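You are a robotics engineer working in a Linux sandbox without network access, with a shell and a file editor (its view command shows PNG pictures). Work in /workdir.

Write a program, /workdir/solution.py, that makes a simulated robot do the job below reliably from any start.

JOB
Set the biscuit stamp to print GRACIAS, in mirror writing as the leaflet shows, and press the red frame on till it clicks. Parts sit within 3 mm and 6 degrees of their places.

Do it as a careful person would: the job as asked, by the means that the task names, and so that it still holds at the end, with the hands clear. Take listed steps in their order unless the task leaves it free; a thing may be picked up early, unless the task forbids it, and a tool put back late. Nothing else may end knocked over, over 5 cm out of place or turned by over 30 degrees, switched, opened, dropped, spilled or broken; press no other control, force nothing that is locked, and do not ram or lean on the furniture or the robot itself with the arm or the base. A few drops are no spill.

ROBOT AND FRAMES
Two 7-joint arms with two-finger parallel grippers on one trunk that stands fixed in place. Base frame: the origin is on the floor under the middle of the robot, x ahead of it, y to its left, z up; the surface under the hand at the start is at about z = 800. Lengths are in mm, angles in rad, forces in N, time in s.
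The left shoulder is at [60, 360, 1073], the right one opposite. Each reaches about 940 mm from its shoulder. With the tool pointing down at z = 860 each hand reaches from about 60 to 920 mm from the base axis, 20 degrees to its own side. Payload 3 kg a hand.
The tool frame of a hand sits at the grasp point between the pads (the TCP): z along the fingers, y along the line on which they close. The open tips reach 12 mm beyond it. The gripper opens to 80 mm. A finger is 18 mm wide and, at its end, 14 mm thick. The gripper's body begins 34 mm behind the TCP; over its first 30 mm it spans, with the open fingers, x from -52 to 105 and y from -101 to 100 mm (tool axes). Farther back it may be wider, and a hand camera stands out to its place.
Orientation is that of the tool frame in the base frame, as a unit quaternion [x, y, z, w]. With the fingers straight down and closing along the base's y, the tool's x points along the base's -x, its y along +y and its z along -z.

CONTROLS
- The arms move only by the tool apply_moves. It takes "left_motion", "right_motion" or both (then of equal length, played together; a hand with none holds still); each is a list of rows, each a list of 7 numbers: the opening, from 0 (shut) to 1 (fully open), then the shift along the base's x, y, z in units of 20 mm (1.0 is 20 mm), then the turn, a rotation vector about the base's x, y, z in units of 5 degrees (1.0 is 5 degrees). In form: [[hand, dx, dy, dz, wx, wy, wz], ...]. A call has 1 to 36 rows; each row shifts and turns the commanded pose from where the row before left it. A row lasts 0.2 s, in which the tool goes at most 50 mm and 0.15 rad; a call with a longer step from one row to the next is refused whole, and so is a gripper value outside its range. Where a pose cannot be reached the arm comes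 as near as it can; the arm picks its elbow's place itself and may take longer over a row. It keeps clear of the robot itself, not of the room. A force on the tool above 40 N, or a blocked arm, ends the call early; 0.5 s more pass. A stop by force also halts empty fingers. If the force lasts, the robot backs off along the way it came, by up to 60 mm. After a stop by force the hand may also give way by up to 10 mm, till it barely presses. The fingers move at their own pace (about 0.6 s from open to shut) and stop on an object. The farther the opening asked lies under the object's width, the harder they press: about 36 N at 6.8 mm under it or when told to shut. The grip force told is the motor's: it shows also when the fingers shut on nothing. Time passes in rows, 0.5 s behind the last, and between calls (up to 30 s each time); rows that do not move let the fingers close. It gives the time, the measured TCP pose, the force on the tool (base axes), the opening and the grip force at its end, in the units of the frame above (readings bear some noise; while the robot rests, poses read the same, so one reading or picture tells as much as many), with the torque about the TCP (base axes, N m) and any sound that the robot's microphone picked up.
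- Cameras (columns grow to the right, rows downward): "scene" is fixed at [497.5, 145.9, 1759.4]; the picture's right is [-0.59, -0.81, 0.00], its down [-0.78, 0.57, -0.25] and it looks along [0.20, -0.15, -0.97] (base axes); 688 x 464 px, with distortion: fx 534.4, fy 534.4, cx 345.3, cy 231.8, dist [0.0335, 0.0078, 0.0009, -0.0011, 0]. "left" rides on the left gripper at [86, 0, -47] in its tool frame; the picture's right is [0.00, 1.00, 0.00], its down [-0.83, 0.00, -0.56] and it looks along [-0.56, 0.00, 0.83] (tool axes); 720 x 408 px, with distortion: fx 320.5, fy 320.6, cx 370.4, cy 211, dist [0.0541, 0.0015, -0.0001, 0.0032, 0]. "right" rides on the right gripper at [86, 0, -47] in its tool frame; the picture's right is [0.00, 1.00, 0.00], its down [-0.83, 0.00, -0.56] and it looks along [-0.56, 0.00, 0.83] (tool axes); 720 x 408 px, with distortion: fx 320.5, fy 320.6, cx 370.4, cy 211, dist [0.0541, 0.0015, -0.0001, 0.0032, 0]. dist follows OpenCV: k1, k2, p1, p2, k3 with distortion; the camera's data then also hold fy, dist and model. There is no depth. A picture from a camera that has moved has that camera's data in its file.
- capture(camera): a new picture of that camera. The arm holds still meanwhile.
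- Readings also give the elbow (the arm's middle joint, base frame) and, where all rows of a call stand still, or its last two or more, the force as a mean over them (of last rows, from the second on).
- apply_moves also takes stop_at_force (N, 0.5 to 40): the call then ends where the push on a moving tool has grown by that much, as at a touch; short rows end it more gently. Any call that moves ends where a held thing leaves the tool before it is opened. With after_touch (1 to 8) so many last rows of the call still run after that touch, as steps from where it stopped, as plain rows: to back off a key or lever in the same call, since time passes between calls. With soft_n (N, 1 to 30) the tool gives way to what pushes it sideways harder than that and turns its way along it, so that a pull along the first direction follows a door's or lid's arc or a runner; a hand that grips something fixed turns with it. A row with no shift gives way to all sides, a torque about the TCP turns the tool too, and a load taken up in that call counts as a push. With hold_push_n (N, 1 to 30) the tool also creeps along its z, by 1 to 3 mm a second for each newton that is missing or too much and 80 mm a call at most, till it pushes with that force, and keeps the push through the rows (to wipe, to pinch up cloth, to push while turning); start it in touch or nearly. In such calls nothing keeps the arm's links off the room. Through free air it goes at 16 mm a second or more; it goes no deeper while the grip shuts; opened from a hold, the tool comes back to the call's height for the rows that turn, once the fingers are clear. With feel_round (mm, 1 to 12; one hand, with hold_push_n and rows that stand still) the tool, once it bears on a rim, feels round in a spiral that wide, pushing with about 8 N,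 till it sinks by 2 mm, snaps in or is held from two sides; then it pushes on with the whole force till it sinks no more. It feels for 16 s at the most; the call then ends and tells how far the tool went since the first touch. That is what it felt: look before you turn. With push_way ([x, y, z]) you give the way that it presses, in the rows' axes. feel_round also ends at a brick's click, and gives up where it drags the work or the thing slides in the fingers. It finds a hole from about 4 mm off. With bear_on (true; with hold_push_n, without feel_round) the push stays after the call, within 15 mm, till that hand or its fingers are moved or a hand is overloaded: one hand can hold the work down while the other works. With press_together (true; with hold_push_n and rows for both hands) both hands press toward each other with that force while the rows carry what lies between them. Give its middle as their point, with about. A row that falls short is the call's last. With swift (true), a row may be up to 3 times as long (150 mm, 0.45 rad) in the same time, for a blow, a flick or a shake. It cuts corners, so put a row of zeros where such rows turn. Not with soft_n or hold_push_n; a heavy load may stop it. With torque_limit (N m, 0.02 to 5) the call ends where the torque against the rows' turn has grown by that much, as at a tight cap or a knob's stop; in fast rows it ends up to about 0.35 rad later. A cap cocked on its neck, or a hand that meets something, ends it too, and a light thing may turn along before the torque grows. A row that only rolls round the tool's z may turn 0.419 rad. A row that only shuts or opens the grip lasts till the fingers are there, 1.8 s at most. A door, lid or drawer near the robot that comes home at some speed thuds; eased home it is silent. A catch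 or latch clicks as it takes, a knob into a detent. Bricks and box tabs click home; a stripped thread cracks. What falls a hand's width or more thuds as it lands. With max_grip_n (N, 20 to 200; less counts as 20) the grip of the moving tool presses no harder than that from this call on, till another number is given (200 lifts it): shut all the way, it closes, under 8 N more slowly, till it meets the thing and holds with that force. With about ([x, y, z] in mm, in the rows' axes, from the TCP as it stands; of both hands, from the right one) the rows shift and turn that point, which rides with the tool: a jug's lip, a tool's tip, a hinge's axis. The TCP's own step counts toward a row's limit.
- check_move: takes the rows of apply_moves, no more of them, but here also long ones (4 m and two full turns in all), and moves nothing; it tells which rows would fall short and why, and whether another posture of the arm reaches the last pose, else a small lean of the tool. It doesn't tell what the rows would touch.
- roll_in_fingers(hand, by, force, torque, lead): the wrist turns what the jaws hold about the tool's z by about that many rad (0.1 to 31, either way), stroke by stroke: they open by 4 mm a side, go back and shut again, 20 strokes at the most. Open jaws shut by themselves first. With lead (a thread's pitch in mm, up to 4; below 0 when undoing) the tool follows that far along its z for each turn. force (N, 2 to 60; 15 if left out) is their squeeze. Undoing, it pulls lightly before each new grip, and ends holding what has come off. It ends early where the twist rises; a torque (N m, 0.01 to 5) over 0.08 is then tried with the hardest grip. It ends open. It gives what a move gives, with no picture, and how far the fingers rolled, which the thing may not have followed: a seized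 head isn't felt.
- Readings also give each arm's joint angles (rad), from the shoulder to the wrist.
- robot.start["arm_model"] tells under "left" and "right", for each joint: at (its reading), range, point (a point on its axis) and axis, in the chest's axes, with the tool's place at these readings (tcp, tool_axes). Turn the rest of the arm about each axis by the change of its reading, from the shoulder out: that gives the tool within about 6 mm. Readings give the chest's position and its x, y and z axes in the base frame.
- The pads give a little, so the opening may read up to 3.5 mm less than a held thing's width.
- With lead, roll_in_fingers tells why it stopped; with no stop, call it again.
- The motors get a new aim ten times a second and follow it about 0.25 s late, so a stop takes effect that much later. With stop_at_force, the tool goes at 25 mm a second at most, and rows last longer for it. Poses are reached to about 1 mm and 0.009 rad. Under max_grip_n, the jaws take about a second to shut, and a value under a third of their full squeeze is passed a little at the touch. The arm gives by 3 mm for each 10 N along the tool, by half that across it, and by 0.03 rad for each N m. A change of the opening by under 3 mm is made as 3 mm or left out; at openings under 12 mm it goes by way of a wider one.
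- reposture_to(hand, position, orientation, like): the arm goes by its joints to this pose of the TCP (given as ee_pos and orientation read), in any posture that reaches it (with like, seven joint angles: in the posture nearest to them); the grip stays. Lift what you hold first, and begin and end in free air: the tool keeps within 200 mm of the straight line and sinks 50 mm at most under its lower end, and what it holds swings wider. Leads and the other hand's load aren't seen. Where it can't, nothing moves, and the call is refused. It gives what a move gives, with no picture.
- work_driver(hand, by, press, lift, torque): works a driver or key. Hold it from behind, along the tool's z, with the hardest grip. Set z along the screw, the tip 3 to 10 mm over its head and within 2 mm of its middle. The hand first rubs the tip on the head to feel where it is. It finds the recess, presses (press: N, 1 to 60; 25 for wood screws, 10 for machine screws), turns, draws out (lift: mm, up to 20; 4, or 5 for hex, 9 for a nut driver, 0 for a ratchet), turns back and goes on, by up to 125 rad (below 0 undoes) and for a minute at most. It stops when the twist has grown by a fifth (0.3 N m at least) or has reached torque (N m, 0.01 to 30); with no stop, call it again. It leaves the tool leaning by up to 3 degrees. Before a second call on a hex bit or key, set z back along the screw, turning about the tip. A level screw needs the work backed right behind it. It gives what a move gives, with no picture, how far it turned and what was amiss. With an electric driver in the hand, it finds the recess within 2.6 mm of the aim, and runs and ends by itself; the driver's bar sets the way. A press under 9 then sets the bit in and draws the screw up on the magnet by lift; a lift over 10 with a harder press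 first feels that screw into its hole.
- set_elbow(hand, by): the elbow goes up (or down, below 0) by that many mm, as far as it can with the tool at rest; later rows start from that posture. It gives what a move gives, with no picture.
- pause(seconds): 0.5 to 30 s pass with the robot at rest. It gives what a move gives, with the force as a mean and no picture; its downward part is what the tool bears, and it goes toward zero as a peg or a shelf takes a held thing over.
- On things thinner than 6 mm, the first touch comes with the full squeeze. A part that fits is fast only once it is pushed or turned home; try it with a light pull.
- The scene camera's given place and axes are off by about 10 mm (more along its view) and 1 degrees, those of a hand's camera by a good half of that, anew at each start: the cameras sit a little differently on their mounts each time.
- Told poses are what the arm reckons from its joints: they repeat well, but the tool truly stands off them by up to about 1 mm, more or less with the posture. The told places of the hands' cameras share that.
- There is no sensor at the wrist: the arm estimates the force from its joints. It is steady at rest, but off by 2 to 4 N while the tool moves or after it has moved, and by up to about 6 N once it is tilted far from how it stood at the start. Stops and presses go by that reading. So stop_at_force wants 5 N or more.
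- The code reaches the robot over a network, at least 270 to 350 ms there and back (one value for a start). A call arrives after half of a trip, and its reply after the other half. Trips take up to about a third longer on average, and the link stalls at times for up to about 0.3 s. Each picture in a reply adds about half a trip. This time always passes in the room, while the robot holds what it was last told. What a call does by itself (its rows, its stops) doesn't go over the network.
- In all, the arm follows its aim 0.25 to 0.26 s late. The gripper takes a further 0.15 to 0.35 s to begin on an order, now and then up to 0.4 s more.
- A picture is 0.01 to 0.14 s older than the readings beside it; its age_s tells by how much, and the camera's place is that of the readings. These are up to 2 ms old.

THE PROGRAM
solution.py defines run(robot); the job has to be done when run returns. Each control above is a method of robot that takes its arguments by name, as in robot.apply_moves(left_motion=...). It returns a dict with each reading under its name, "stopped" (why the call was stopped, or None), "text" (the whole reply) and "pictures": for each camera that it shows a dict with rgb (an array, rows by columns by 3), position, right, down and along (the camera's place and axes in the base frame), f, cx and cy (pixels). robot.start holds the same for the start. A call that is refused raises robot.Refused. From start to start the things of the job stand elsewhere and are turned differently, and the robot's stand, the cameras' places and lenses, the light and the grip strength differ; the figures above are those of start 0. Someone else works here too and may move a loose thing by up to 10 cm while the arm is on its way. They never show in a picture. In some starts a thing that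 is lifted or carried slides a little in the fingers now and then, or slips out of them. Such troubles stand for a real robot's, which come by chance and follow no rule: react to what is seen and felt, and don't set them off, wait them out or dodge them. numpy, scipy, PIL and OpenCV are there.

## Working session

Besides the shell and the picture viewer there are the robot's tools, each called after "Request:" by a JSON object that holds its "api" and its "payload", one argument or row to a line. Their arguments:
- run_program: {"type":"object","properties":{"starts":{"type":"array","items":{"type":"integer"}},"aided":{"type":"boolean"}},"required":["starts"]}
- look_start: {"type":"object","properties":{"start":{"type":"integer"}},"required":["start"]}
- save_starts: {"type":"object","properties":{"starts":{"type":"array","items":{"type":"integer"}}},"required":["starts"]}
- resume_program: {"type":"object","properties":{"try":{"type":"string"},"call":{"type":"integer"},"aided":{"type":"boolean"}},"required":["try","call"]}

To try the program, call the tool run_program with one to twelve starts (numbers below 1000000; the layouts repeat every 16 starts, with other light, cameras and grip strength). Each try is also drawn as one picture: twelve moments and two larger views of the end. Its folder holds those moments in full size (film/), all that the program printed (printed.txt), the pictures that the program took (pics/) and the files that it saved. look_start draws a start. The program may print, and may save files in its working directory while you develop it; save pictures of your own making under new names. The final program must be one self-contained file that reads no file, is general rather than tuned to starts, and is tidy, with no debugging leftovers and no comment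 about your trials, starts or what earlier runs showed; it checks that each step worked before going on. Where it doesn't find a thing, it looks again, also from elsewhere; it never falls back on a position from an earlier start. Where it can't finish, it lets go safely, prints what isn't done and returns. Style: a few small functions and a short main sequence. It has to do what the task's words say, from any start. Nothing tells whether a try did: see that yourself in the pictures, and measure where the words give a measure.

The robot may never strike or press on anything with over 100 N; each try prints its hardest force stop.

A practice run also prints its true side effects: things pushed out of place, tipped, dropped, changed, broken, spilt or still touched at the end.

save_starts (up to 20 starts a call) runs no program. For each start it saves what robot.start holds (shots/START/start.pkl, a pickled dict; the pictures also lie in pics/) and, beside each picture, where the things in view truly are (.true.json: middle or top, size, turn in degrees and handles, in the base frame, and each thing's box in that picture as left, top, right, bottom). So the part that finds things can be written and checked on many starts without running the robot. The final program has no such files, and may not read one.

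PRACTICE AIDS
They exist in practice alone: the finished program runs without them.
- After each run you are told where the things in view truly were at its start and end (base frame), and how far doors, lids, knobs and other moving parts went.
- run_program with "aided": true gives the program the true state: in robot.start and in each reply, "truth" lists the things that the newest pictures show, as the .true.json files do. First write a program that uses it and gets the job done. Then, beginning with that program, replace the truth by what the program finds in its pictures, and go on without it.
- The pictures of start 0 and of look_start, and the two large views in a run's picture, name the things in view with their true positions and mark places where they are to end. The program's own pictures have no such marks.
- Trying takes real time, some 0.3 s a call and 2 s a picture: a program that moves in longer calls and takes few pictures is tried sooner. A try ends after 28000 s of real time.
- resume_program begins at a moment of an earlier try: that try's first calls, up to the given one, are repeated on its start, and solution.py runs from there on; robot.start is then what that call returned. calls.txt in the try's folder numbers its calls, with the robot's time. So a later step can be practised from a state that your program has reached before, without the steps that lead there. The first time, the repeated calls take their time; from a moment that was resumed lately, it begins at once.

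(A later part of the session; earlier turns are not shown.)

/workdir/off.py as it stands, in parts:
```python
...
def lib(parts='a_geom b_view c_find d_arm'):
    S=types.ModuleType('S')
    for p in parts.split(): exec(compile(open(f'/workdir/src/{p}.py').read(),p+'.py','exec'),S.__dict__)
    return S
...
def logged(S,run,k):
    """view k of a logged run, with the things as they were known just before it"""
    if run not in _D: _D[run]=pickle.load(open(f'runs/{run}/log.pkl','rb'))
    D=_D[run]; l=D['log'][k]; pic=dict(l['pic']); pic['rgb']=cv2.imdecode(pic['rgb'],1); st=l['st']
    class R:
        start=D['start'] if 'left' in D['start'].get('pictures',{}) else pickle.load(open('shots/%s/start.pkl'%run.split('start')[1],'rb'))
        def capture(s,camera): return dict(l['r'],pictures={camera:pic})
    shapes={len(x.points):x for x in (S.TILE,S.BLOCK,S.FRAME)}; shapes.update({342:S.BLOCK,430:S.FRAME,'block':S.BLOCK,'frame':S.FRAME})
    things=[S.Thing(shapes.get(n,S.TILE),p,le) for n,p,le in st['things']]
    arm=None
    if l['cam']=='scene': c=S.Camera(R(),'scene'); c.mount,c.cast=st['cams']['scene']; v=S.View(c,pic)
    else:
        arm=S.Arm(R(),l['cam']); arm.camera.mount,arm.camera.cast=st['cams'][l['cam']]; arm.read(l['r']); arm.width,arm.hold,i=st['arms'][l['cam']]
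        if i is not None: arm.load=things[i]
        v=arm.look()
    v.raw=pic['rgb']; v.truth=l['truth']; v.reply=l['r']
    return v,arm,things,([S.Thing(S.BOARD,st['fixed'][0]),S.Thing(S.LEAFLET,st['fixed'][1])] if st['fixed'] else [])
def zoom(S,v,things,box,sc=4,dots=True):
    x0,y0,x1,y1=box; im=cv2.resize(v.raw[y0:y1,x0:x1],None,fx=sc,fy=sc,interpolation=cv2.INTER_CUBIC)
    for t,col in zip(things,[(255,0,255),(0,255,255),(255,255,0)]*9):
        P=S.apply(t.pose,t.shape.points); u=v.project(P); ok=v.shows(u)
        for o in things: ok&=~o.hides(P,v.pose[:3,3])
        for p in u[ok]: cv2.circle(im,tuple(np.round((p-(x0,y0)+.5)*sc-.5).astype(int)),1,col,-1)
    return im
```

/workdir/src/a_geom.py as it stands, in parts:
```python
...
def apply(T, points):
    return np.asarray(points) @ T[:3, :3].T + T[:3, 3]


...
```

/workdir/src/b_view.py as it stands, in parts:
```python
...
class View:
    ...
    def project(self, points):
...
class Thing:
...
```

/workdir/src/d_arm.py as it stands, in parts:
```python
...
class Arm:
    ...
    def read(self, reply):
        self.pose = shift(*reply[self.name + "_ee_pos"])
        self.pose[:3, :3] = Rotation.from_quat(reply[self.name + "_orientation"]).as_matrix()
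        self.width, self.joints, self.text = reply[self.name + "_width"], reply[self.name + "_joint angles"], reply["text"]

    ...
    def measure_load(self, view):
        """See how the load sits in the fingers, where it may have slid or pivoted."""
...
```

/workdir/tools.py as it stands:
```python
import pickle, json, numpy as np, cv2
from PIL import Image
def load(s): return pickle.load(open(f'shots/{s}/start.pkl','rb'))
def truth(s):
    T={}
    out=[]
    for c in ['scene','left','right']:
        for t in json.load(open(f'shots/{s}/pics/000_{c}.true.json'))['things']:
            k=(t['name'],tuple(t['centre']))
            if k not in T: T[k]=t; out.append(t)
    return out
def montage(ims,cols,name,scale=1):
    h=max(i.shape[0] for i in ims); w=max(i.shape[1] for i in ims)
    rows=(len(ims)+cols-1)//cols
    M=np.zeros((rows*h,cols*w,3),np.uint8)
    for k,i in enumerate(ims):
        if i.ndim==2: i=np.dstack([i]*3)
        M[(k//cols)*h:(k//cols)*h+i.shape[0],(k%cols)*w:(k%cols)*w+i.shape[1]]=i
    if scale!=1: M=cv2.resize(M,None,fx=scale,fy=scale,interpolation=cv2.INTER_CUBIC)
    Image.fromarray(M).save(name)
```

Request:
{"api": "run_program", "payload": {
  "starts": [0,1,2,3,4,5,9,14],
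  "aided": true
}}

```text
start 0: the program ran to its end; ended at 662 s after 284 calls; force stops 0; side effects: ls c3 is still touched; picture: runs/020_start0/film.png
truly, at the start (base frame, mm): stamp block middle [766.0, -18.0, 831.0], turned -89.0 degrees; letter g tile middle [681.0, -268.0, 812.0], turned -39.0 degrees; letter r tile middle [674.0, 102.0, 824.0], turned 56.0 degrees; letter a tile middle [700.0, -296.0, 812.0], turned -95.0 degrees; letter c tile middle [811.0, 113.0, 824.0], turned -89.0 degrees; letter i tile middle [792.0, -190.0, 824.0], turned -89.0 degrees; letter a tile middle [592.0, 28.0, 824.0], turned 69.0 degrees; letter s tile middle [648.0, -125.0, 824.0], turned -7.0 degrees; stamp frame middle [533.0, 171.0, 816.0], turned 37.0 degrees; letter u tile middle [678.0, 171.0, 824.0], turned -87.0 degrees; wooden biscuit press middle [615.0, 455.0, 843.0], turned 90.0 degrees; letter p tile middle [689.0, -209.0, 824.0], turned 93.0 degrees; letter e tile middle [764.0, 117.0, 824.0], turned -91.0 degrees; dough ball middle [747.0, -305.0, 820.0]; dough ball middle [753.0, -382.0, 820.0]; white thread middle [664.0, -408.0, 801.0]
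truly, at the end (base frame, mm): stamp block middle [762.0, -23.0, 831.0], turned -88.0 degrees; letter g tile middle [764.0, -88.0, 854.0], turned -88.0 degrees; letter r tile middle [764.0, -66.0, 854.0], turned -88.0 degrees; letter a tile middle [700.0, -296.0, 812.0], turned -95.0 degrees; letter c tile middle [762.0, -25.0, 867.0], turned -88.0 degrees; letter i tile middle [792.0, -190.0, 824.0], turned -89.0 degrees; letter a tile middle [763.0, -45.0, 854.0], turned -88.0 degrees; letter s tile middle [648.0, -125.0, 824.0], turned -7.0 degrees; stamp frame middle [533.0, 171.0, 816.0], turned 37.0 degrees; small green board middle [706.0, -19.0, 806.0], turned -89.0 degrees; letter e tile middle [764.0, 117.0, 824.0], turned -91.0 degrees; stamp leaflet middle [969.0, -3.0, 933.0], turned -91.0 degrees; letter p tile middle [689.0, -209.0, 824.0], turned 93.0 degrees; letter u tile middle [678.0, 171.0, 824.0], turned -87.0 degrees; dough ball middle [747.0, -305.0, 820.0]; wooden biscuit press middle [615.0, 455.0, 843.0], turned 90.0 degrees
Trouble: a part does not go into its place
Trouble: a part slipped out of the fingers
Trouble: a tile did not come to rest where it was put
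 stop_at_force=force)
           ~~~~~~~~~~~^^^^^^^^^^^^^^^^^^^^^^^^^^^^^^^^^^^^^^^^^^^^^^^^^^^^^^^^^^^^^^^^^^^^^^^^^^^^^^^^^^^^^^^
  File "solution.py", line 737, in follow
    reply = self.robot.apply_moves(**{self.name + "_motion": rows[first:first + 36]}, **options)
  File "solution.py", line 1334, in call
    r = getattr(s.robot, name)(**k)
    return self._answer()
           ~~~~~~~~~~~~^^
Refused: row 1 steps farther than a row can; nothing moved

start 1: the program ran to its end; ended at 266 s after 118 calls; force stops 0; side effects: ls c3 is still touched; picture: runs/020_start1/film.png
truly, at the start (base frame, mm): stamp block middle [530.0, 70.0, 831.0], turned 90.0 degrees; letter g tile middle [596.0, 144.0, 824.0], turned -72.0 degrees; letter r tile middle [455.0, 25.0, 824.0], turned 174.0 degrees; letter a tile middle [456.0, 241.0, 824.0], turned -69.0 degrees; letter c tile middle [659.0, -109.0, 824.0], turned 139.0 degrees; letter i tile middle [630.0, 330.0, 812.0], turned 10.0 degrees; letter a tile middle [662.0, 17.0, 824.0], turned 103.0 degrees; letter s tile middle [478.0, 307.0, 812.0], turned -177.0 degrees; stamp frame middle [768.0, 139.0, 818.0], turned 131.0 degrees; letter p tile middle [610.0, 260.0, 824.0], turned -88.0 degrees; letter u tile middle [615.0, -120.0, 824.0], turned 93.0 degrees; dough ball middle [553.0, 355.0, 820.0]; letter e tile middle [530.0, -65.0, 824.0], turned 89.0 degrees; dough ball middle [547.0, 433.0, 820.0]; dough ball middle [478.0, 443.0, 817.0]; white thread middle [636.0, 458.0, 801.0]
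truly, at the end (base frame, mm): stamp block middle [530.0, 69.0, 831.0], turned 90.0 degrees; letter g tile middle [530.0, 135.0, 854.0], turned 90.0 degrees; letter r tile middle [530.0, 113.0, 854.0], turned 90.0 degrees; letter a tile middle [631.0, 91.0, 824.0], turned 120.0 degrees; letter c tile middle [528.0, 58.0, 872.0], turned 91.0 degrees; letter i tile middle [630.0, 330.0, 812.0], turned 10.0 degrees; letter a tile middle [530.0, 91.0, 854.0], turned 90.0 degrees; letter s tile middle [478.0, 307.0, 812.0], turned -177.0 degrees; stamp frame middle [768.0, 139.0, 818.0], turned 131.0 degrees; small green board middle [590.0, 70.0, 806.0], turned 90.0 degrees; stamp leaflet middle [319.0, 61.0, 933.0], turned 91.0 degrees; letter u tile middle [615.0, -120.0, 824.0], turned 93.0 degrees; letter p tile middle [610.0, 260.0, 824.0], turned -88.0 degrees; dough ball middle [553.0, 355.0, 820.0]; dough ball middle [547.0, 433.0, 820.0]; dough ball middle [566.0, 565.0, 818.0]
 stop_at_force=force)
           ~~~~~~~~~~~^^^^^^^^^^^^^^^^^^^^^^^^^^^^^^^^^^^^^^^^^^^^^^^^^^^^^^^^^^^^^^^^^^^^^^^^^^^^^^^^^^^^^^^
  File "solution.py", line 737, in follow
    reply = self.robot.apply_moves(**{self.name + "_motion": rows[first:first + 36]}, **options)
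  File "solution.py", line 1334, in call
    r = getattr(s.robot, name)(**k)
    return self._answer()
           ~~~~~~~~~~~~^^
Refused: row 1 steps farther than a row can; nothing moved

start 2: the program ran to its end; ended at 163 s after 65 calls; force stops 0; side effects: ls r1 is still touched; picture: runs/020_start2/film.png
truly, at the start (base frame, mm): stamp block middle [770.0, -120.0, 831.0], turned -90.0 degrees; letter g tile middle [659.0, -208.0, 824.0], turned 142.0 degrees; letter r tile middle [659.0, 35.0, 824.0], turned -84.0 degrees; letter a tile middle [811.0, -364.0, 812.0], turned -154.0 degrees; letter c tile middle [825.0, -75.0, 824.0], turned -23.0 degrees; letter i tile middle [842.0, -255.0, 824.0], turned 23.0 degrees; letter a tile middle [575.0, 77.0, 824.0], turned 14.0 degrees; letter s tile middle [623.0, -327.0, 824.0], turned -22.0 degrees; stamp frame middle [538.0, -39.0, 818.0], turned 55.0 degrees; letter p tile middle [690.0, -310.0, 824.0], turned 92.0 degrees; small green board middle [710.0, -120.0, 806.0], turned -90.0 degrees; wooden biscuit press middle [615.0, 355.0, 843.0], turned 90.0 degrees; letter u tile middle [685.0, 70.0, 824.0], turned -87.0 degrees; dough ball middle [747.0, -405.0, 820.0]; letter e tile middle [770.0, 15.0, 824.0], turned -91.0 degrees; white thread middle [664.0, -508.0, 801.0]
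truly, at the end (base frame, mm): stamp block middle [770.0, -120.0, 831.0], turned -90.0 degrees; letter g tile middle [771.0, -185.0, 854.0], turned -90.0 degrees; letter r tile middle [771.0, -159.0, 863.0], turned -90.0 degrees; letter c tile middle [825.0, -75.0, 824.0], turned -23.0 degrees; letter i tile middle [842.0, -255.0, 824.0], turned 23.0 degrees; letter a tile middle [575.0, 77.0, 824.0], turned 14.0 degrees; stamp frame middle [538.0, -39.0, 818.0], turned 55.0 degrees; small green board middle [710.0, -120.0, 806.0], turned -90.0 degrees; letter p tile middle [690.0, -310.0, 824.0], turned 92.0 degrees; letter e tile middle [770.0, 15.0, 824.0], turned -91.0 degrees; stamp leaflet middle [975.0, -110.0, 933.0], turned -90.0 degrees; letter u tile middle [685.0, 70.0, 824.0], turned -87.0 degrees; dough ball middle [747.0, -405.0, 820.0]; dough block middle [926.0, -408.0, 811.0]; dough ball middle [753.0, -482.0, 820.0]; wooden biscuit press middle [615.0, 355.0, 843.0], turned 90.0 degrees
 stop_at_force=force)
           ~~~~~~~~~~~^^^^^^^^^^^^^^^^^^^^^^^^^^^^^^^^^^^^^^^^^^^^^^^^^^^^^^^^^^^^^^^^^^^^^^^^^^^^^^^^^^^^^^^
  File "solution.py", line 737, in follow
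    reply = self.robot.apply_moves(**{self.name + "_motion": rows[first:first + 36]}, **options)
  File "solution.py", line 1334, in call
    r = getattr(s.robot, name)(**k)
    return self._answer()
           ~~~~~~~~~~~~^^
Refused: row 1 steps farther than a row can; nothing moved

start 3: the program ran to its end; ended at 909 s after 359 calls; force stops 0; side effects: none; picture: runs/020_start3/film.png
truly, at the start (base frame, mm): stamp block middle [720.0, -70.0, 831.0], turned -90.0 degrees; letter g tile middle [597.0, -128.0, 824.0], turned -117.0 degrees; letter r tile middle [823.0, 33.0, 809.0], turned -25.0 degrees; letter a tile middle [689.0, -233.0, 824.0], turned 71.0 degrees; letter c tile middle [532.0, 110.0, 824.0], turned -32.0 degrees; letter i tile middle [579.0, -320.0, 812.0], turned 88.0 degrees; letter a tile middle [733.0, 133.0, 824.0], turned 103.0 degrees; letter s tile middle [748.0, -281.0, 824.0], turned -73.0 degrees; stamp frame middle [499.0, -145.0, 816.0], turned 88.0 degrees; letter p tile middle [640.0, -260.0, 824.0], turned 92.0 degrees; dough ball middle [697.0, -355.0, 820.0]; wooden biscuit press middle [565.0, 405.0, 843.0], turned 90.0 degrees; dough ball middle [703.0, -433.0, 820.0]; letter u tile middle [635.0, 120.0, 824.0], turned -87.0 degrees; white thread middle [614.0, -458.0, 801.0]; small green board middle [660.0, -70.0, 806.0], turned -90.0 degrees
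truly, at the end (base frame, mm): stamp block middle [719.0, -85.0, 831.0], turned -90.0 degrees; letter g tile middle [719.0, -151.0, 854.0], turned -90.0 degrees; letter r tile middle [719.0, -129.0, 854.0], turned -90.0 degrees; letter a tile middle [718.0, -107.0, 854.0], turned -90.0 degrees; letter c tile middle [719.0, -85.0, 854.0], turned -90.0 degrees; letter i tile middle [719.0, -63.0, 854.0], turned 90.0 degrees; letter a tile middle [697.0, 159.0, 813.0], turned -90.0 degrees; letter s tile middle [748.0, -281.0, 824.0], turned -73.0 degrees; stamp frame middle [494.0, -145.0, 816.0], turned 87.0 degrees; wooden biscuit press middle [565.0, 405.0, 843.0], turned 90.0 degrees; dough ball middle [703.0, -433.0, 820.0]; white thread middle [614.0, -458.0, 801.0]; dough ball middle [684.0, -565.0, 818.0]; dough ball middle [728.0, -515.0, 819.0]; dough ball middle [697.0, -355.0, 820.0]; dough ball middle [772.0, -443.0, 817.0]
truly, parts that move: scale tare key slides from 0 (shut) to 2 (open) mm: -0 at the start, -0 to -0 on the way, -0 at the end
Trouble: a tile did not come to rest where it was put
Trouble: a part slipped out of the fingers
Trouble: a part does not go into its place
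Trouble: a part slipped out of the fingers
Trouble: no hand can get at it
Trouble: no hand can get at it
Not seen in their pockets: A S
Not done: the frame is not pressed on.

start 4: the program ran to its end; ended at 458 s after 184 calls; force stops 0; side effects: ls i4 is still touched; picture: runs/020_start4/film.png
truly, at the start (base frame, mm): stamp block middle [720.0, -20.0, 831.0], turned -90.0 degrees; letter g tile middle [728.0, -238.0, 824.0], turned -176.0 degrees; letter r tile middle [763.0, 113.0, 824.0], turned 95.0 degrees; letter a tile middle [576.0, -122.0, 824.0], turned -36.0 degrees; letter c tile middle [656.0, 58.0, 824.0], turned 60.0 degrees; letter i tile middle [779.0, -253.0, 818.0], turned 27.0 degrees; letter a tile middle [758.0, 168.0, 824.0], turned 13.0 degrees; letter s tile middle [602.0, -309.0, 812.0], turned 27.0 degrees; stamp frame middle [563.0, -30.0, 822.0], turned 29.0 degrees; wooden biscuit press middle [565.0, 455.0, 843.0], turned 90.0 degrees; letter u tile middle [635.0, 170.0, 824.0], turned -87.0 degrees; letter p tile middle [640.0, -210.0, 824.0], turned 92.0 degrees; dough ball middle [697.0, -305.0, 820.0]; letter e tile middle [720.0, 115.0, 824.0], turned -91.0 degrees; white thread middle [614.0, -408.0, 801.0]; small green board middle [660.0, -20.0, 806.0], turned -90.0 degrees
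truly, at the end (base frame, mm): stamp block middle [720.0, -20.0, 831.0], turned -90.0 degrees; letter g tile middle [721.0, -87.0, 854.0], turned -90.0 degrees; letter r tile middle [721.0, -64.0, 854.0], turned -90.0 degrees; letter a tile middle [576.0, -122.0, 824.0], turned -36.0 degrees; letter c tile middle [720.0, -20.0, 854.0], turned -89.0 degrees; letter i tile middle [721.0, 1.0, 869.0], turned -90.0 degrees; letter a tile middle [720.0, -42.0, 854.0], turned -90.0 degrees; letter s tile middle [602.0, -309.0, 812.0], turned 27.0 degrees; stamp frame middle [563.0, -30.0, 822.0], turned 29.0 degrees; small green board middle [660.0, -20.0, 806.0], turned -90.0 degrees; letter e tile middle [720.0, 115.0, 824.0], turned -91.0 degrees; stamp leaflet middle [925.0, -10.0, 933.0], turned -90.0 degrees; letter u tile middle [635.0, 170.0, 824.0], turned -87.0 degrees; letter p tile middle [640.0, -210.0, 824.0], turned 92.0 degrees; wooden biscuit press middle [565.0, 455.0, 843.0], turned 90.0 degrees; dough ball middle [697.0, -305.0, 820.0]
truly, parts that move: scale tare key slides from 0 (shut) to 2 (open) mm: -0 at the start, -0 to -0 on the way, -0 at the end
Trouble: a part slipped out of the fingers
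 stop_at_force=force)
           ~~~~~~~~~~~^^^^^^^^^^^^^^^^^^^^^^^^^^^^^^^^^^^^^^^^^^^^^^^^^^^^^^^^^^^^^^^^^^^^^^^^^^^^^^^^^^^^^^^
  File "solution.py", line 737, in follow
    reply = self.robot.apply_moves(**{self.name + "_motion": rows[first:first + 36]}, **options)
  File "solution.py", line 1334, in call
    r = getattr(s.robot, name)(**k)
    return self._answer()
           ~~~~~~~~~~~~^^
Refused: row 1 steps farther than a row can; nothing moved

start 5: the program ran to its end; ended at 486 s after 224 calls; force stops 0; side effects: ls r1 is still touched; picture: runs/020_start5/film.png
truly, at the start (base frame, mm): stamp block middle [720.0, -120.0, 831.0], turned -90.0 degrees; letter g tile middle [577.0, -236.0, 824.0], turned 112.0 degrees; letter r tile middle [787.0, -13.0, 824.0], turned -129.0 degrees; letter a tile middle [647.0, -366.0, 812.0], turned -145.0 degrees; letter c tile middle [655.0, 13.0, 824.0], turned 142.0 degrees; letter i tile middle [783.0, -357.0, 809.0], turned -37.0 degrees; letter a tile middle [544.0, -32.0, 824.0], turned 89.0 degrees; letter s tile middle [781.0, -291.0, 824.0], turned -104.0 degrees; stamp frame middle [478.0, -179.0, 810.0], turned 94.0 degrees; letter p tile middle [640.0, -310.0, 824.0], turned 92.0 degrees; letter u tile middle [635.0, 70.0, 824.0], turned -87.0 degrees; wooden biscuit press middle [565.0, 355.0, 843.0], turned 90.0 degrees; weighing scale middle [838.0, 300.0, 858.0], turned 90.0 degrees; small green board middle [660.0, -120.0, 806.0], turned -90.0 degrees; dough ball middle [697.0, -405.0, 820.0]; letter e tile middle [720.0, 15.0, 824.0], turned -91.0 degrees
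truly, at the end (base frame, mm): stamp block middle [721.0, -131.0, 831.0], turned -91.0 degrees; letter g tile middle [720.0, -198.0, 854.0], turned -91.0 degrees; letter r tile middle [720.0, -177.0, 866.0], turned -91.0 degrees; letter a tile middle [647.0, -366.0, 812.0], turned -145.0 degrees; letter c tile middle [655.0, 13.0, 824.0], turned 142.0 degrees; letter i tile middle [783.0, -357.0, 809.0], turned -37.0 degrees; letter a tile middle [544.0, -32.0, 824.0], turned 89.0 degrees; letter s tile middle [781.0, -291.0, 824.0], turned -105.0 degrees; stamp frame middle [478.0, -179.0, 810.0], turned 94.0 degrees; small green board middle [660.0, -120.0, 806.0], turned -90.0 degrees; letter p tile middle [640.0, -310.0, 824.0], turned 92.0 degrees; letter e tile middle [720.0, 15.0, 824.0], turned -91.0 degrees; stamp leaflet middle [925.0, -110.0, 933.0], turned -90.0 degrees; dough ball middle [697.0, -405.0, 820.0]; letter u tile middle [635.0, 70.0, 824.0], turned -87.0 degrees; dough block middle [876.0, -409.0, 811.0]
truly, parts that move: scale tare key slides from 0 (shut) to 2 (open) mm: -0 at the start, -0 to -0 on the way, -0 at the end
Trouble: a part does not go into its place
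 stop_at_force=force)
           ~~~~~~~~~~~^^^^^^^^^^^^^^^^^^^^^^^^^^^^^^^^^^^^^^^^^^^^^^^^^^^^^^^^^^^^^^^^^^^^^^^^^^^^^^^^^^^^^^^
  File "solution.py", line 737, in follow
    reply = self.robot.apply_moves(**{self.name + "_motion": rows[first:first + 36]}, **options)
  File "solution.py", line 1334, in call
    r = getattr(s.robot, name)(**k)
    return self._answer()
           ~~~~~~~~~~~~^^
Refused: row 1 steps farther than a row can; nothing moved

start 9: the program ran to its end; ended at 150 s after 58 calls; force stops 0; side effects: ls r1 is still touched; picture: runs/020_start9/film.png
truly, at the start (base frame, mm): stamp block middle [770.0, -70.0, 831.0], turned -90.0 degrees; letter g tile middle [630.0, -338.0, 812.0], turned 71.0 degrees; letter r tile middle [623.0, -26.0, 824.0], turned 32.0 degrees; letter a tile middle [680.0, -321.0, 812.0], turned 146.0 degrees; letter c tile middle [803.0, 113.0, 824.0], turned -28.0 degrees; letter i tile middle [797.0, -260.0, 824.0], turned -172.0 degrees; letter a tile middle [816.0, 64.0, 824.0], turned 135.0 degrees; letter s tile middle [686.0, -141.0, 824.0], turned -2.0 degrees; stamp frame middle [557.0, -7.0, 817.0], turned 90.0 degrees; wooden biscuit press middle [615.0, 405.0, 843.0], turned 90.0 degrees; letter p tile middle [690.0, -260.0, 824.0], turned 92.0 degrees; letter u tile middle [685.0, 120.0, 824.0], turned -87.0 degrees; dough ball middle [747.0, -355.0, 820.0]; dough ball middle [753.0, -433.0, 820.0]; weighing scale middle [888.0, 350.0, 858.0], turned 90.0 degrees; white thread middle [664.0, -458.0, 801.0]
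truly, at the end (base frame, mm): stamp block middle [770.0, -70.0, 831.0], turned -90.0 degrees; letter g tile middle [770.0, -136.0, 854.0], turned -89.0 degrees; letter r tile middle [769.0, -115.0, 868.0], turned -90.0 degrees; letter a tile middle [680.0, -321.0, 812.0], turned 146.0 degrees; letter c tile middle [803.0, 113.0, 824.0], turned -28.0 degrees; letter a tile middle [816.0, 64.0, 824.0], turned 135.0 degrees; letter s tile middle [686.0, -141.0, 824.0], turned -2.0 degrees; stamp frame middle [557.0, -7.0, 817.0], turned 90.0 degrees; small green board middle [710.0, -70.0, 806.0], turned -90.0 degrees; letter p tile middle [690.0, -260.0, 824.0], turned 92.0 degrees; letter e tile middle [770.0, 65.0, 824.0], turned -91.0 degrees; stamp leaflet middle [975.0, -60.0, 933.0], turned -90.0 degrees; dough ball middle [747.0, -355.0, 820.0]; letter u tile middle [685.0, 120.0, 824.0], turned -87.0 degrees; dough block middle [926.0, -359.0, 811.0]; wooden biscuit press middle [615.0, 405.0, 843.0], turned 90.0 degrees
 stop_at_force=force)
           ~~~~~~~~~~~^^^^^^^^^^^^^^^^^^^^^^^^^^^^^^^^^^^^^^^^^^^^^^^^^^^^^^^^^^^^^^^^^^^^^^^^^^^^^^^^^^^^^^^
  File "solution.py", line 737, in follow
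    reply = self.robot.apply_moves(**{self.name + "_motion": rows[first:first + 36]}, **options)
  File "solution.py", line 1334, in call
    r = getattr(s.robot, name)(**k)
    return self._answer()
           ~~~~~~~~~~~~^^
Refused: row 1 steps farther than a row can; nothing moved

start 14: the program ran to its end; ended at 546 s after 184 calls; force stops 0; side effects: none; picture: runs/020_start14/film.png
truly, at the start (base frame, mm): stamp block middle [624.0, -41.0, 831.0], turned 102.0 degrees; letter g tile middle [899.0, -175.0, 824.0], turned 152.0 degrees; letter r tile middle [891.0, 94.0, 824.0], turned -80.0 degrees; letter a tile middle [757.0, -115.0, 824.0], turned -7.0 degrees; letter c tile middle [729.0, 64.0, 824.0], turned -115.0 degrees; letter i tile middle [719.0, -101.0, 824.0], turned -91.0 degrees; letter a tile middle [721.0, 127.0, 824.0], turned -109.0 degrees; letter s tile middle [847.0, -261.0, 812.0], turned -150.0 degrees; stamp frame middle [605.0, -253.0, 817.0], turned -178.0 degrees; letter u tile middle [735.0, 170.0, 824.0], turned -87.0 degrees; letter p tile middle [740.0, -210.0, 824.0], turned 92.0 degrees; letter e tile middle [820.0, 115.0, 824.0], turned -91.0 degrees; wooden biscuit press middle [665.0, 455.0, 843.0], turned 90.0 degrees; dough ball middle [797.0, -305.0, 820.0]
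truly, at the end (base frame, mm): stamp block middle [560.0, -41.0, 819.0], turned 90.0 degrees; letter g tile middle [561.0, -107.0, 846.0], turned -90.0 degrees; letter r tile middle [891.0, 94.0, 824.0], turned -80.0 degrees; letter a tile middle [757.0, -115.0, 824.0], turned -7.0 degrees; letter c tile middle [729.0, 64.0, 824.0], turned -116.0 degrees; letter i tile middle [719.0, -101.0, 824.0], turned -91.0 degrees; letter a tile middle [721.0, 127.0, 824.0], turned -109.0 degrees; letter s tile middle [847.0, -261.0, 812.0], turned -150.0 degrees; stamp frame middle [605.0, -253.0, 817.0], turned -178.0 degrees; wooden biscuit press middle [665.0, 455.0, 843.0], turned 90.0 degrees; white thread middle [714.0, -408.0, 801.0]; dough ball middle [784.0, -515.0, 818.0]; dough ball middle [803.0, -383.0, 820.0]; dough ball middle [828.0, -465.0, 819.0]; dough ball middle [849.0, -541.0, 820.0]; dough ball middle [797.0, -305.0, 820.0]
Trouble: the letter G does not sit in its pocket
Trouble: no tile with the letter G is to be seen
Trouble: no tile with the letter G is to be seen
Trouble: no tile with the letter G is to be seen
Trouble: no tile with the letter G is to be seen
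Trouble: no tile with the letter G is to be seen
Not seen in their pockets: G R A C I A S
Not done: the frame is not pressed on.
```

```bash
cd /workdir && for n in 2 9; do grep -v "pocket" runs/020_start$n/notes.txt | grep -v '^ ' | cut -c1-140 | tail -22 | head -19; echo; done; grep -h "MATE" runs/020_start*/notes.txt | wc -l
```

```text
36/12 120s track block 0.73 [0.5 0.2 0.5 0.1 -0.0 -0.1]
38/13 124s load 0.73 [0.2 -0.1 -0.3 -0.0 -0.3 0.0]
38/13 124s track block 0.84 [-0.4 -0.5 0.4 0.2 -0.0 -0.0]
41/13 129s MATE 0 [0.0 0.0] [-0.8 0.5 7.4 -0.1 0.4 0.3]
43/14 130s load 0.71 [0.2 -0.0 -0.1 -0.0 0.2 0.0]
43/14 130s track block 0.72 [-0.0 0.2 -0.1 0.1 0.0 0.0]
46/14 136s MATE 1 [-1.6 0.2] [-1.5 0.4 -0.4 0.1 0.1 -0.1]
49/15 139s track block 0.74 [0.4 0.1 -0.0 -0.1 -0.1 -0.0]
49/15 139s PLAN tile R right (22 34 0.00 True) 0.47 0.49 True
51/16 142s track tile R 0.74 [0.4 0.8 -0.6 0.1 -0.1 -0.5]
53/16 147s at True [-0.1 0.3 0.2 -0.0 0.1 0.1]
54/16 148s width 21.30 22
57/17 152s load 0.59 [5.7 0.9 -5.9 0.0 3.6 -0.0]
57/17 152s track block 0.78 [0.0 -0.2 -0.2 -0.0 -0.1 -0.0]
59/18 155s load 0.58 [-1.3 -0.1 -1.1 0.0 0.3 -0.0]
59/18 155s track block 0.65 [-0.2 0.3 0.3 -0.0 0.0 0.0]
62/18 161s MATE 0 [0.0 0.0] [0.8 0.2 14.7 0.1 0.3 0.0]
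64/19 162s load 0.64 [-5.8 -0.8 2.1 -0.0 -15.3 0.0]
64/19 162s track block 0.73 [0.2 0.3 -0.4 -0.0 0.0 0.1]

29/11 97s at True [-0.1 0.1 -0.1 -0.1 -0.1 0.1]
30/11 99s width 21.00 22
33/12 107s load 0.70 [-0.7 0.1 0.9 0.0 2.0 -0.0]
33/12 107s track block 0.74 [-0.5 0.5 0.1 0.1 0.0 0.0]
35/13 110s load 0.76 [-0.3 -0.0 0.1 0.0 -0.3 -0.0]
35/13 110s track block 0.79 [-0.1 -0.4 0.8 0.2 -0.0 -0.0]
38/13 117s MATE 0 [0.0 0.0] [-0.5 0.1 -0.1 0.1 -0.0 -0.1]
41/14 120s track block 0.80 [-0.2 -0.1 -1.1 0.0 -0.0 -0.0]
41/14 120s PLAN tile R right (22 34 0.00 True) 0.75 0.21 True
44/15 127s track tile R 0.73 [-0.6 -0.5 -0.3 -0.1 0.1 0.3]
46/15 131s at True [-0.4 -0.1 0.4 0.0 -0.4 -0.1]
47/15 133s width 21.00 22
50/16 139s load 0.71 [-0.2 0.2 1.2 0.0 0.6 -0.0]
50/16 139s track block 0.77 [0.3 -0.3 0.6 -0.1 -0.0 0.1]
52/17 142s load 0.67 [-1.1 0.0 2.3 -0.0 -3.1 0.0]
52/17 142s track block 0.75 [-0.0 0.2 0.0 0.1 0.0 -0.1]
55/17 147s MATE 0 [0.0 0.0] [-0.1 0.1 9.5 0.2 0.1 -0.0]
57/18 148s load 0.66 [1.8 -0.0 -2.1 0.0 9.9 -0.0]
57/18 148s track block 0.78 [0.2 -0.6 0.2 -0.1 0.0 -0.0]

77
```

```bash
cd /workdir && python3 - <<'EOF'
s=open('off.py').read()
s=s.replace("things=[S.Thing(shapes.get(n,S.TILE),p,le) for n,p,le in st['things']]","things=[S.Thing(shapes.get(n,S.TILE),p,le) for n,p,le in st['things']]")
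open('off.py','w').write(s)
EOF
cat > t11.py <<'EOF'
from off import *
import sys
S=lib('a_geom b_view c_find d_arm e_plan'); S.note=lambda *a:None
ims=[]
for a in sys.argv[1:]:
    run,k=a.split(':'); v,arm,things,fx=logged(S,'020_start'+run if len(run)<3 else run,int(k))
    c=v.project(S.apply(arm.pose,(0,0,2))).astype(int)
    ims.append(zoom(S,v,[],(c[0]-65,c[1]-75,c[0]+65,c[1]+55),3))
    if arm.load:
        arm.measure_load(v); ims.append(zoom(S,v,[arm.load],(c[0]-65,c[1]-75,c[0]+65,c[1]+55),3))
while len(ims)%4: ims.append(ims[0]*0)
cv2.imwrite('v/a.png',np.concatenate([np.concatenate(ims[i:i+4],1) for i in range(0,len(ims),4)])[...,::-1])
EOF
rm -f v/a.png; python3 t11.py 2:17 2:18 2:19 9:16 9:17 9:18
```

```text
Traceback (most recent call last):
  File "/workdir/t11.py", line 12, in <module>
    cv2.imwrite('v/a.png',np.concatenate([np.concatenate(ims[i:i+4],1) for i in range(0,len(ims),4)])[...,::-1])
                                          ~~~~~~~~~~~~~~^^^^^^^^^^^^^^
ValueError: all the input array dimensions except for the concatenation axis must match exactly, but along dimension 0, the array at index 0 has size 348 and the array at index 2 has size 291
```

View /workdir/v/a.png

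```text
The path /workdir/v/a.png does not exist. Please provide a valid path.
```

```bash
cd /workdir && sed -i 's/c=v.project(S.apply(arm.pose,(0,0,2))).astype(int)/c=v.project(S.apply(arm.pose,(0,0,2))).astype(int); c[1]=min(c[1],408-55)/' t11.py && python3 t11.py 2:17 2:18 2:19 9:16 9:17 9:18
```

```text
(no output)
```

View /workdir/v/a.png

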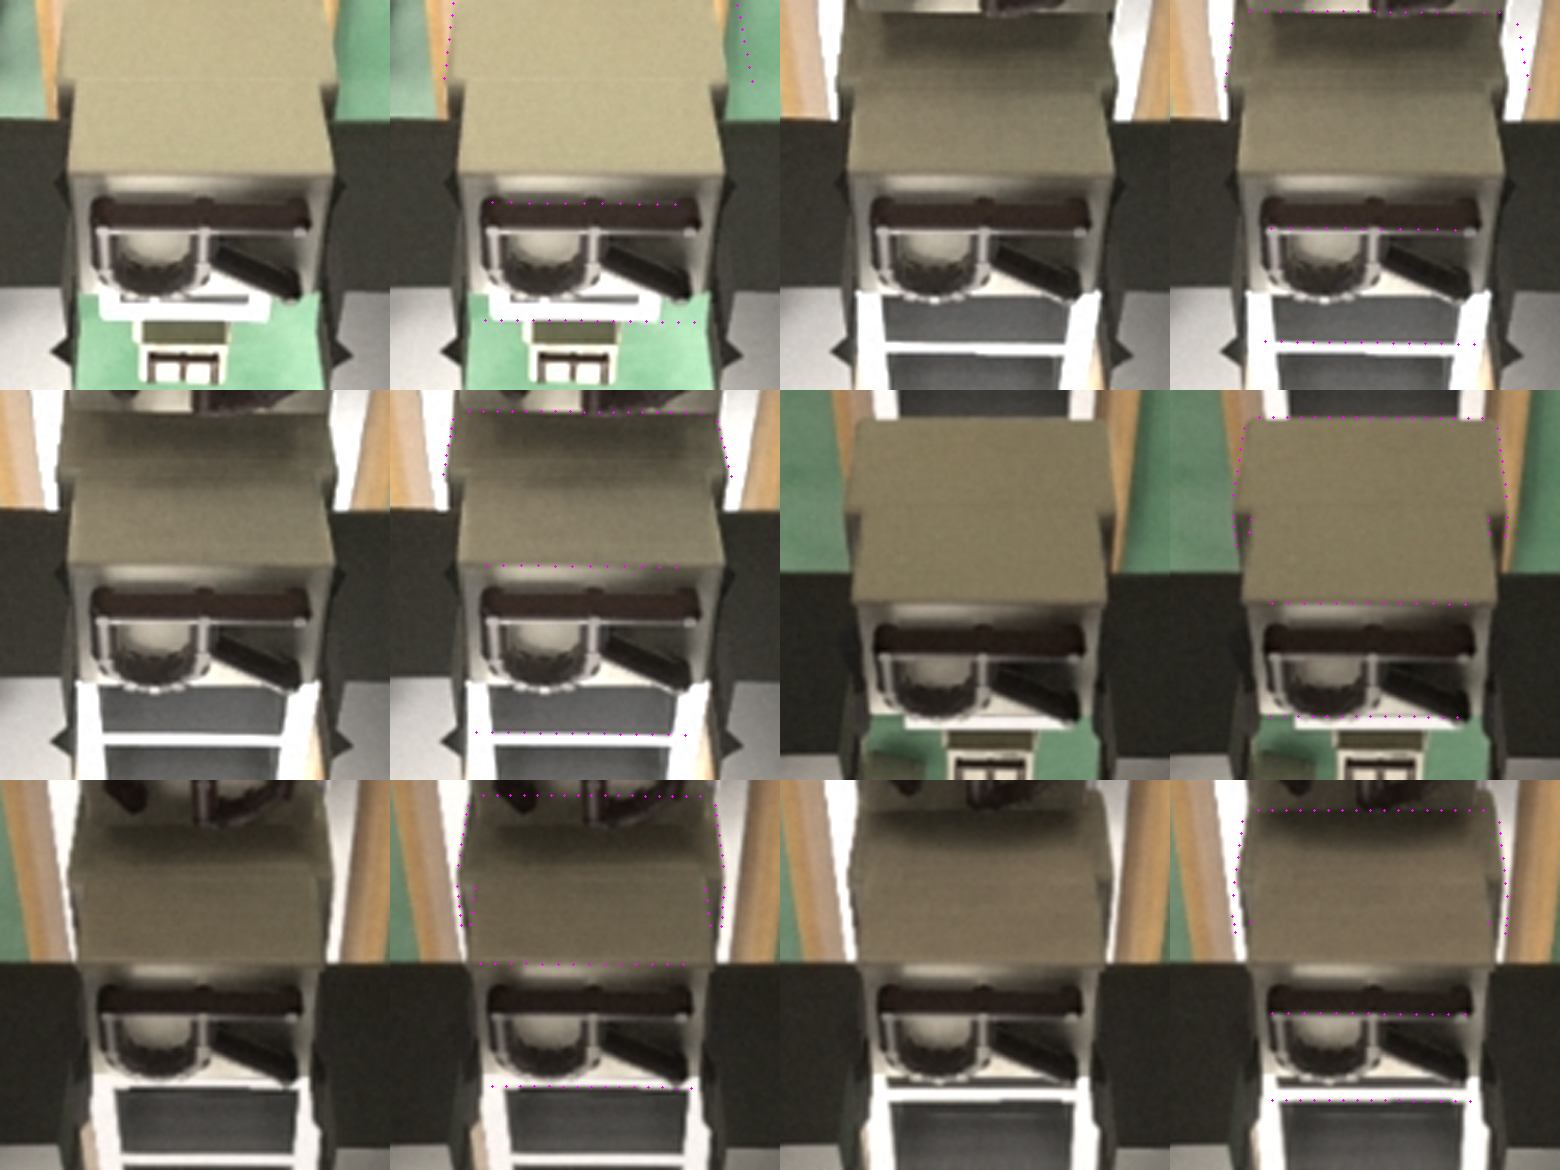

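```bash
cd /workdir && python3 - <<'EOF'
from off import *
S=lib('a_geom b_view c_find d_arm e_plan'); S.note=lambda *a:None
v,arm,things,fx=logged(S,'020_start2',18)
for t in v.truth[:4]: print(t)
print(v.focal,v.centre, arm.eye.round(2), arm.camera.mount.round(3))
EOF
for n in 0 1 2 3 4 5 9 14; do echo -n "$n: "; grep "MATE\|PLAN" runs/020_start$n/notes.txt | awk '{if($3=="PLAN") printf " |%s:", $5; else {gsub(/\[/,""); gsub(/\]/,""); printf " %s", $9}}'; echo; done; grep -h "rest\|down" runs/020_start*/notes.txt | cut -c1-130
```

```text
{'name': 'stamp block', 'centre': [770.0, -120.0, 831.0], 'size': [190.0, 56.0, 39.0], 'yaw': -90.0, 'tilt': 0, 'foot_top_z': [812.0, 851.0]}
{'name': 'letter g tile', 'centre': [770.0, -185.0, 854.0], 'size': [18.0, 26.0, 24.0], 'yaw': -90.0, 'tilt': 0, 'foot_top_z': [842.0, 865.0]}
{'name': 'letter r tile', 'centre': [771.0, -159.0, 864.0], 'size': [18.0, 26.0, 24.0], 'yaw': -90.0, 'tilt': 4, 'foot_top_z': [852.0, 877.0]}
{'name': 'letter a tile', 'centre': [811.0, -364.0, 812.0], 'size': [18.0, 26.0, 24.0], 'yaw': -154.0, 'tilt': 0, 'foot_top_z': [800.0, 823.0]}
[320.5 320.6] [370.4 211. ] [[ -0.    -0.83  -0.56  84.8 ]
 [  1.    -0.    -0.     0.9 ]
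 [  0.    -0.56   0.83 -47.67]
 [  0.     0.     0.     1.  ]] [[ 1.    0.   -0.01 -2.84]
 [-0.    1.   -0.01  3.19]
 [ 0.01  0.01  1.    5.25]
 [ 0.    0.    0.    1.  ]]
0:  |G: 0.7 |R: 0.6 |A: -0.4 |C: |C: 16.8 17.0 10.5 15.1 13.5 10.4 12.7 12.5 12.7 16.1 14.4 15.4 |?: |?: |C: 10.2 9.7 10.5
1:  |G: 8.9 0.2 |R: 0.7 |A: |A: 0.0 |C: 8.8 6.9
2:  |G: 7.4 -0.4 |R: 14.7
3:  |G: 7.6 -0.0 |?: |?: |?: |R: 4.7 0.7 |A: |A: -0.1 |C: 6.9 4.2 4.6 17.5 18.1 16.2 6.9 7.1 7.6 10.7 9.2 14.5 |C: |C: -0.2 |I: -0.1
4:  |G: |G: 0.6 |R: |R: 9.4 3.2 |A: |A: 0.3 |C: 0.9 |I: |I:
5:  |G: 0.2 |R: 11.4 11.4 13.8 11.6 13.2 14.0 11.9 10.9 11.1 11.5 11.8 13.6 |R: |R: 6.5 7.8 8.5 15.2 8.0 11.1 13.9 8.4 11.0
9:  |G: -0.1 |R: 9.5
14:  |left: |G: 5.5 2.9
88/23 228s down True [0.2 -0.4 0.6 -0.1 0.0 -0.1]
91/24 231s rest 0.92 (C 0.62 [0.0 0.7 -1.3 -0.2 -0.5 0.1])
214/61 492s down True [-0.3 0.1 0.6 0.0 0.2 -0.1]
217/62 495s rest 0.76 (None 89.93 [-0.4 0.7 -2.2 0.2 0.6 -0.2])
227/63 522s down True [-0.9 0.3 -0.1 -0.3 -0.2 -0.0]
230/64 526s rest 0.62 None
230/64 526s TROUBLE a tile did not come to rest where it was put
    (finish if last else set_down)(bench, arm, place)
77/20 204s down True [0.4 0.3 0.4 -0.0 0.0 0.3]
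80/21 206s rest 1.02 (A 0.57 [0.9 0.6 -1.3 0.1 -0.6 0.0])
    (finish if last else set_down)(bench, arm, place)
34/11 113s down True [0.2 0.1 0.7 -0.3 0.0 -0.1]
    (finish if last else set_down)(bench, arm, place)
57/16 162s down False [0.4 -0.4 1.7 -0.1 -0.1 0.1]
60/17 166s rest 0.69 (None 90.71 [0.1 -0.4 -2.4 -0.4 -0.4 0.3])
69/18 192s down True [0.2 0.2 0.8 -0.1 0.1 0.3]
72/19 195s rest 0.84 (None 90.05 [-0.2 1.0 -1.1 0.1 -0.0 -0.6])
81/20 219s down False [0.0 -0.0 2.0 0.1 -0.0 -0.0]
84/21 222s rest 0.62 None
84/21 222s TROUBLE a tile did not come to rest where it was put
86/27 261s down True [-0.0 0.1 1.1 0.0 -0.0 -0.0]
89/28 264s rest 0.92 (R 1.27 [0.3 0.0 -0.3 -1.1 -0.7 -0.2])
121/34 331s down True [-0.0 -0.0 1.2 0.1 -0.0 -0.0]
124/35 334s rest 1.03 (A 0.48 [1.1 1.5 0.8 0.1 0.5 -7.4])
169/44 433s down True [-0.1 0.2 1.3 -0.2 0.1 0.1]
172/45 436s rest 1.02 (I 0.93 [-2.1 -1.3 0.1 0.3 0.8 -2.1])
    (finish if last else set_down)(bench, arm, place)
139/39 305s down False [0.8 -0.2 3.6 0.1 -0.4 0.2]
142/40 308s rest 0.96 (R 1.15 [-0.3 0.1 -3.9 -0.3 1.5 0.6])
    (finish if last else set_down)(bench, arm, place)
    (finish if last else set_down)(bench, arm, place)
```

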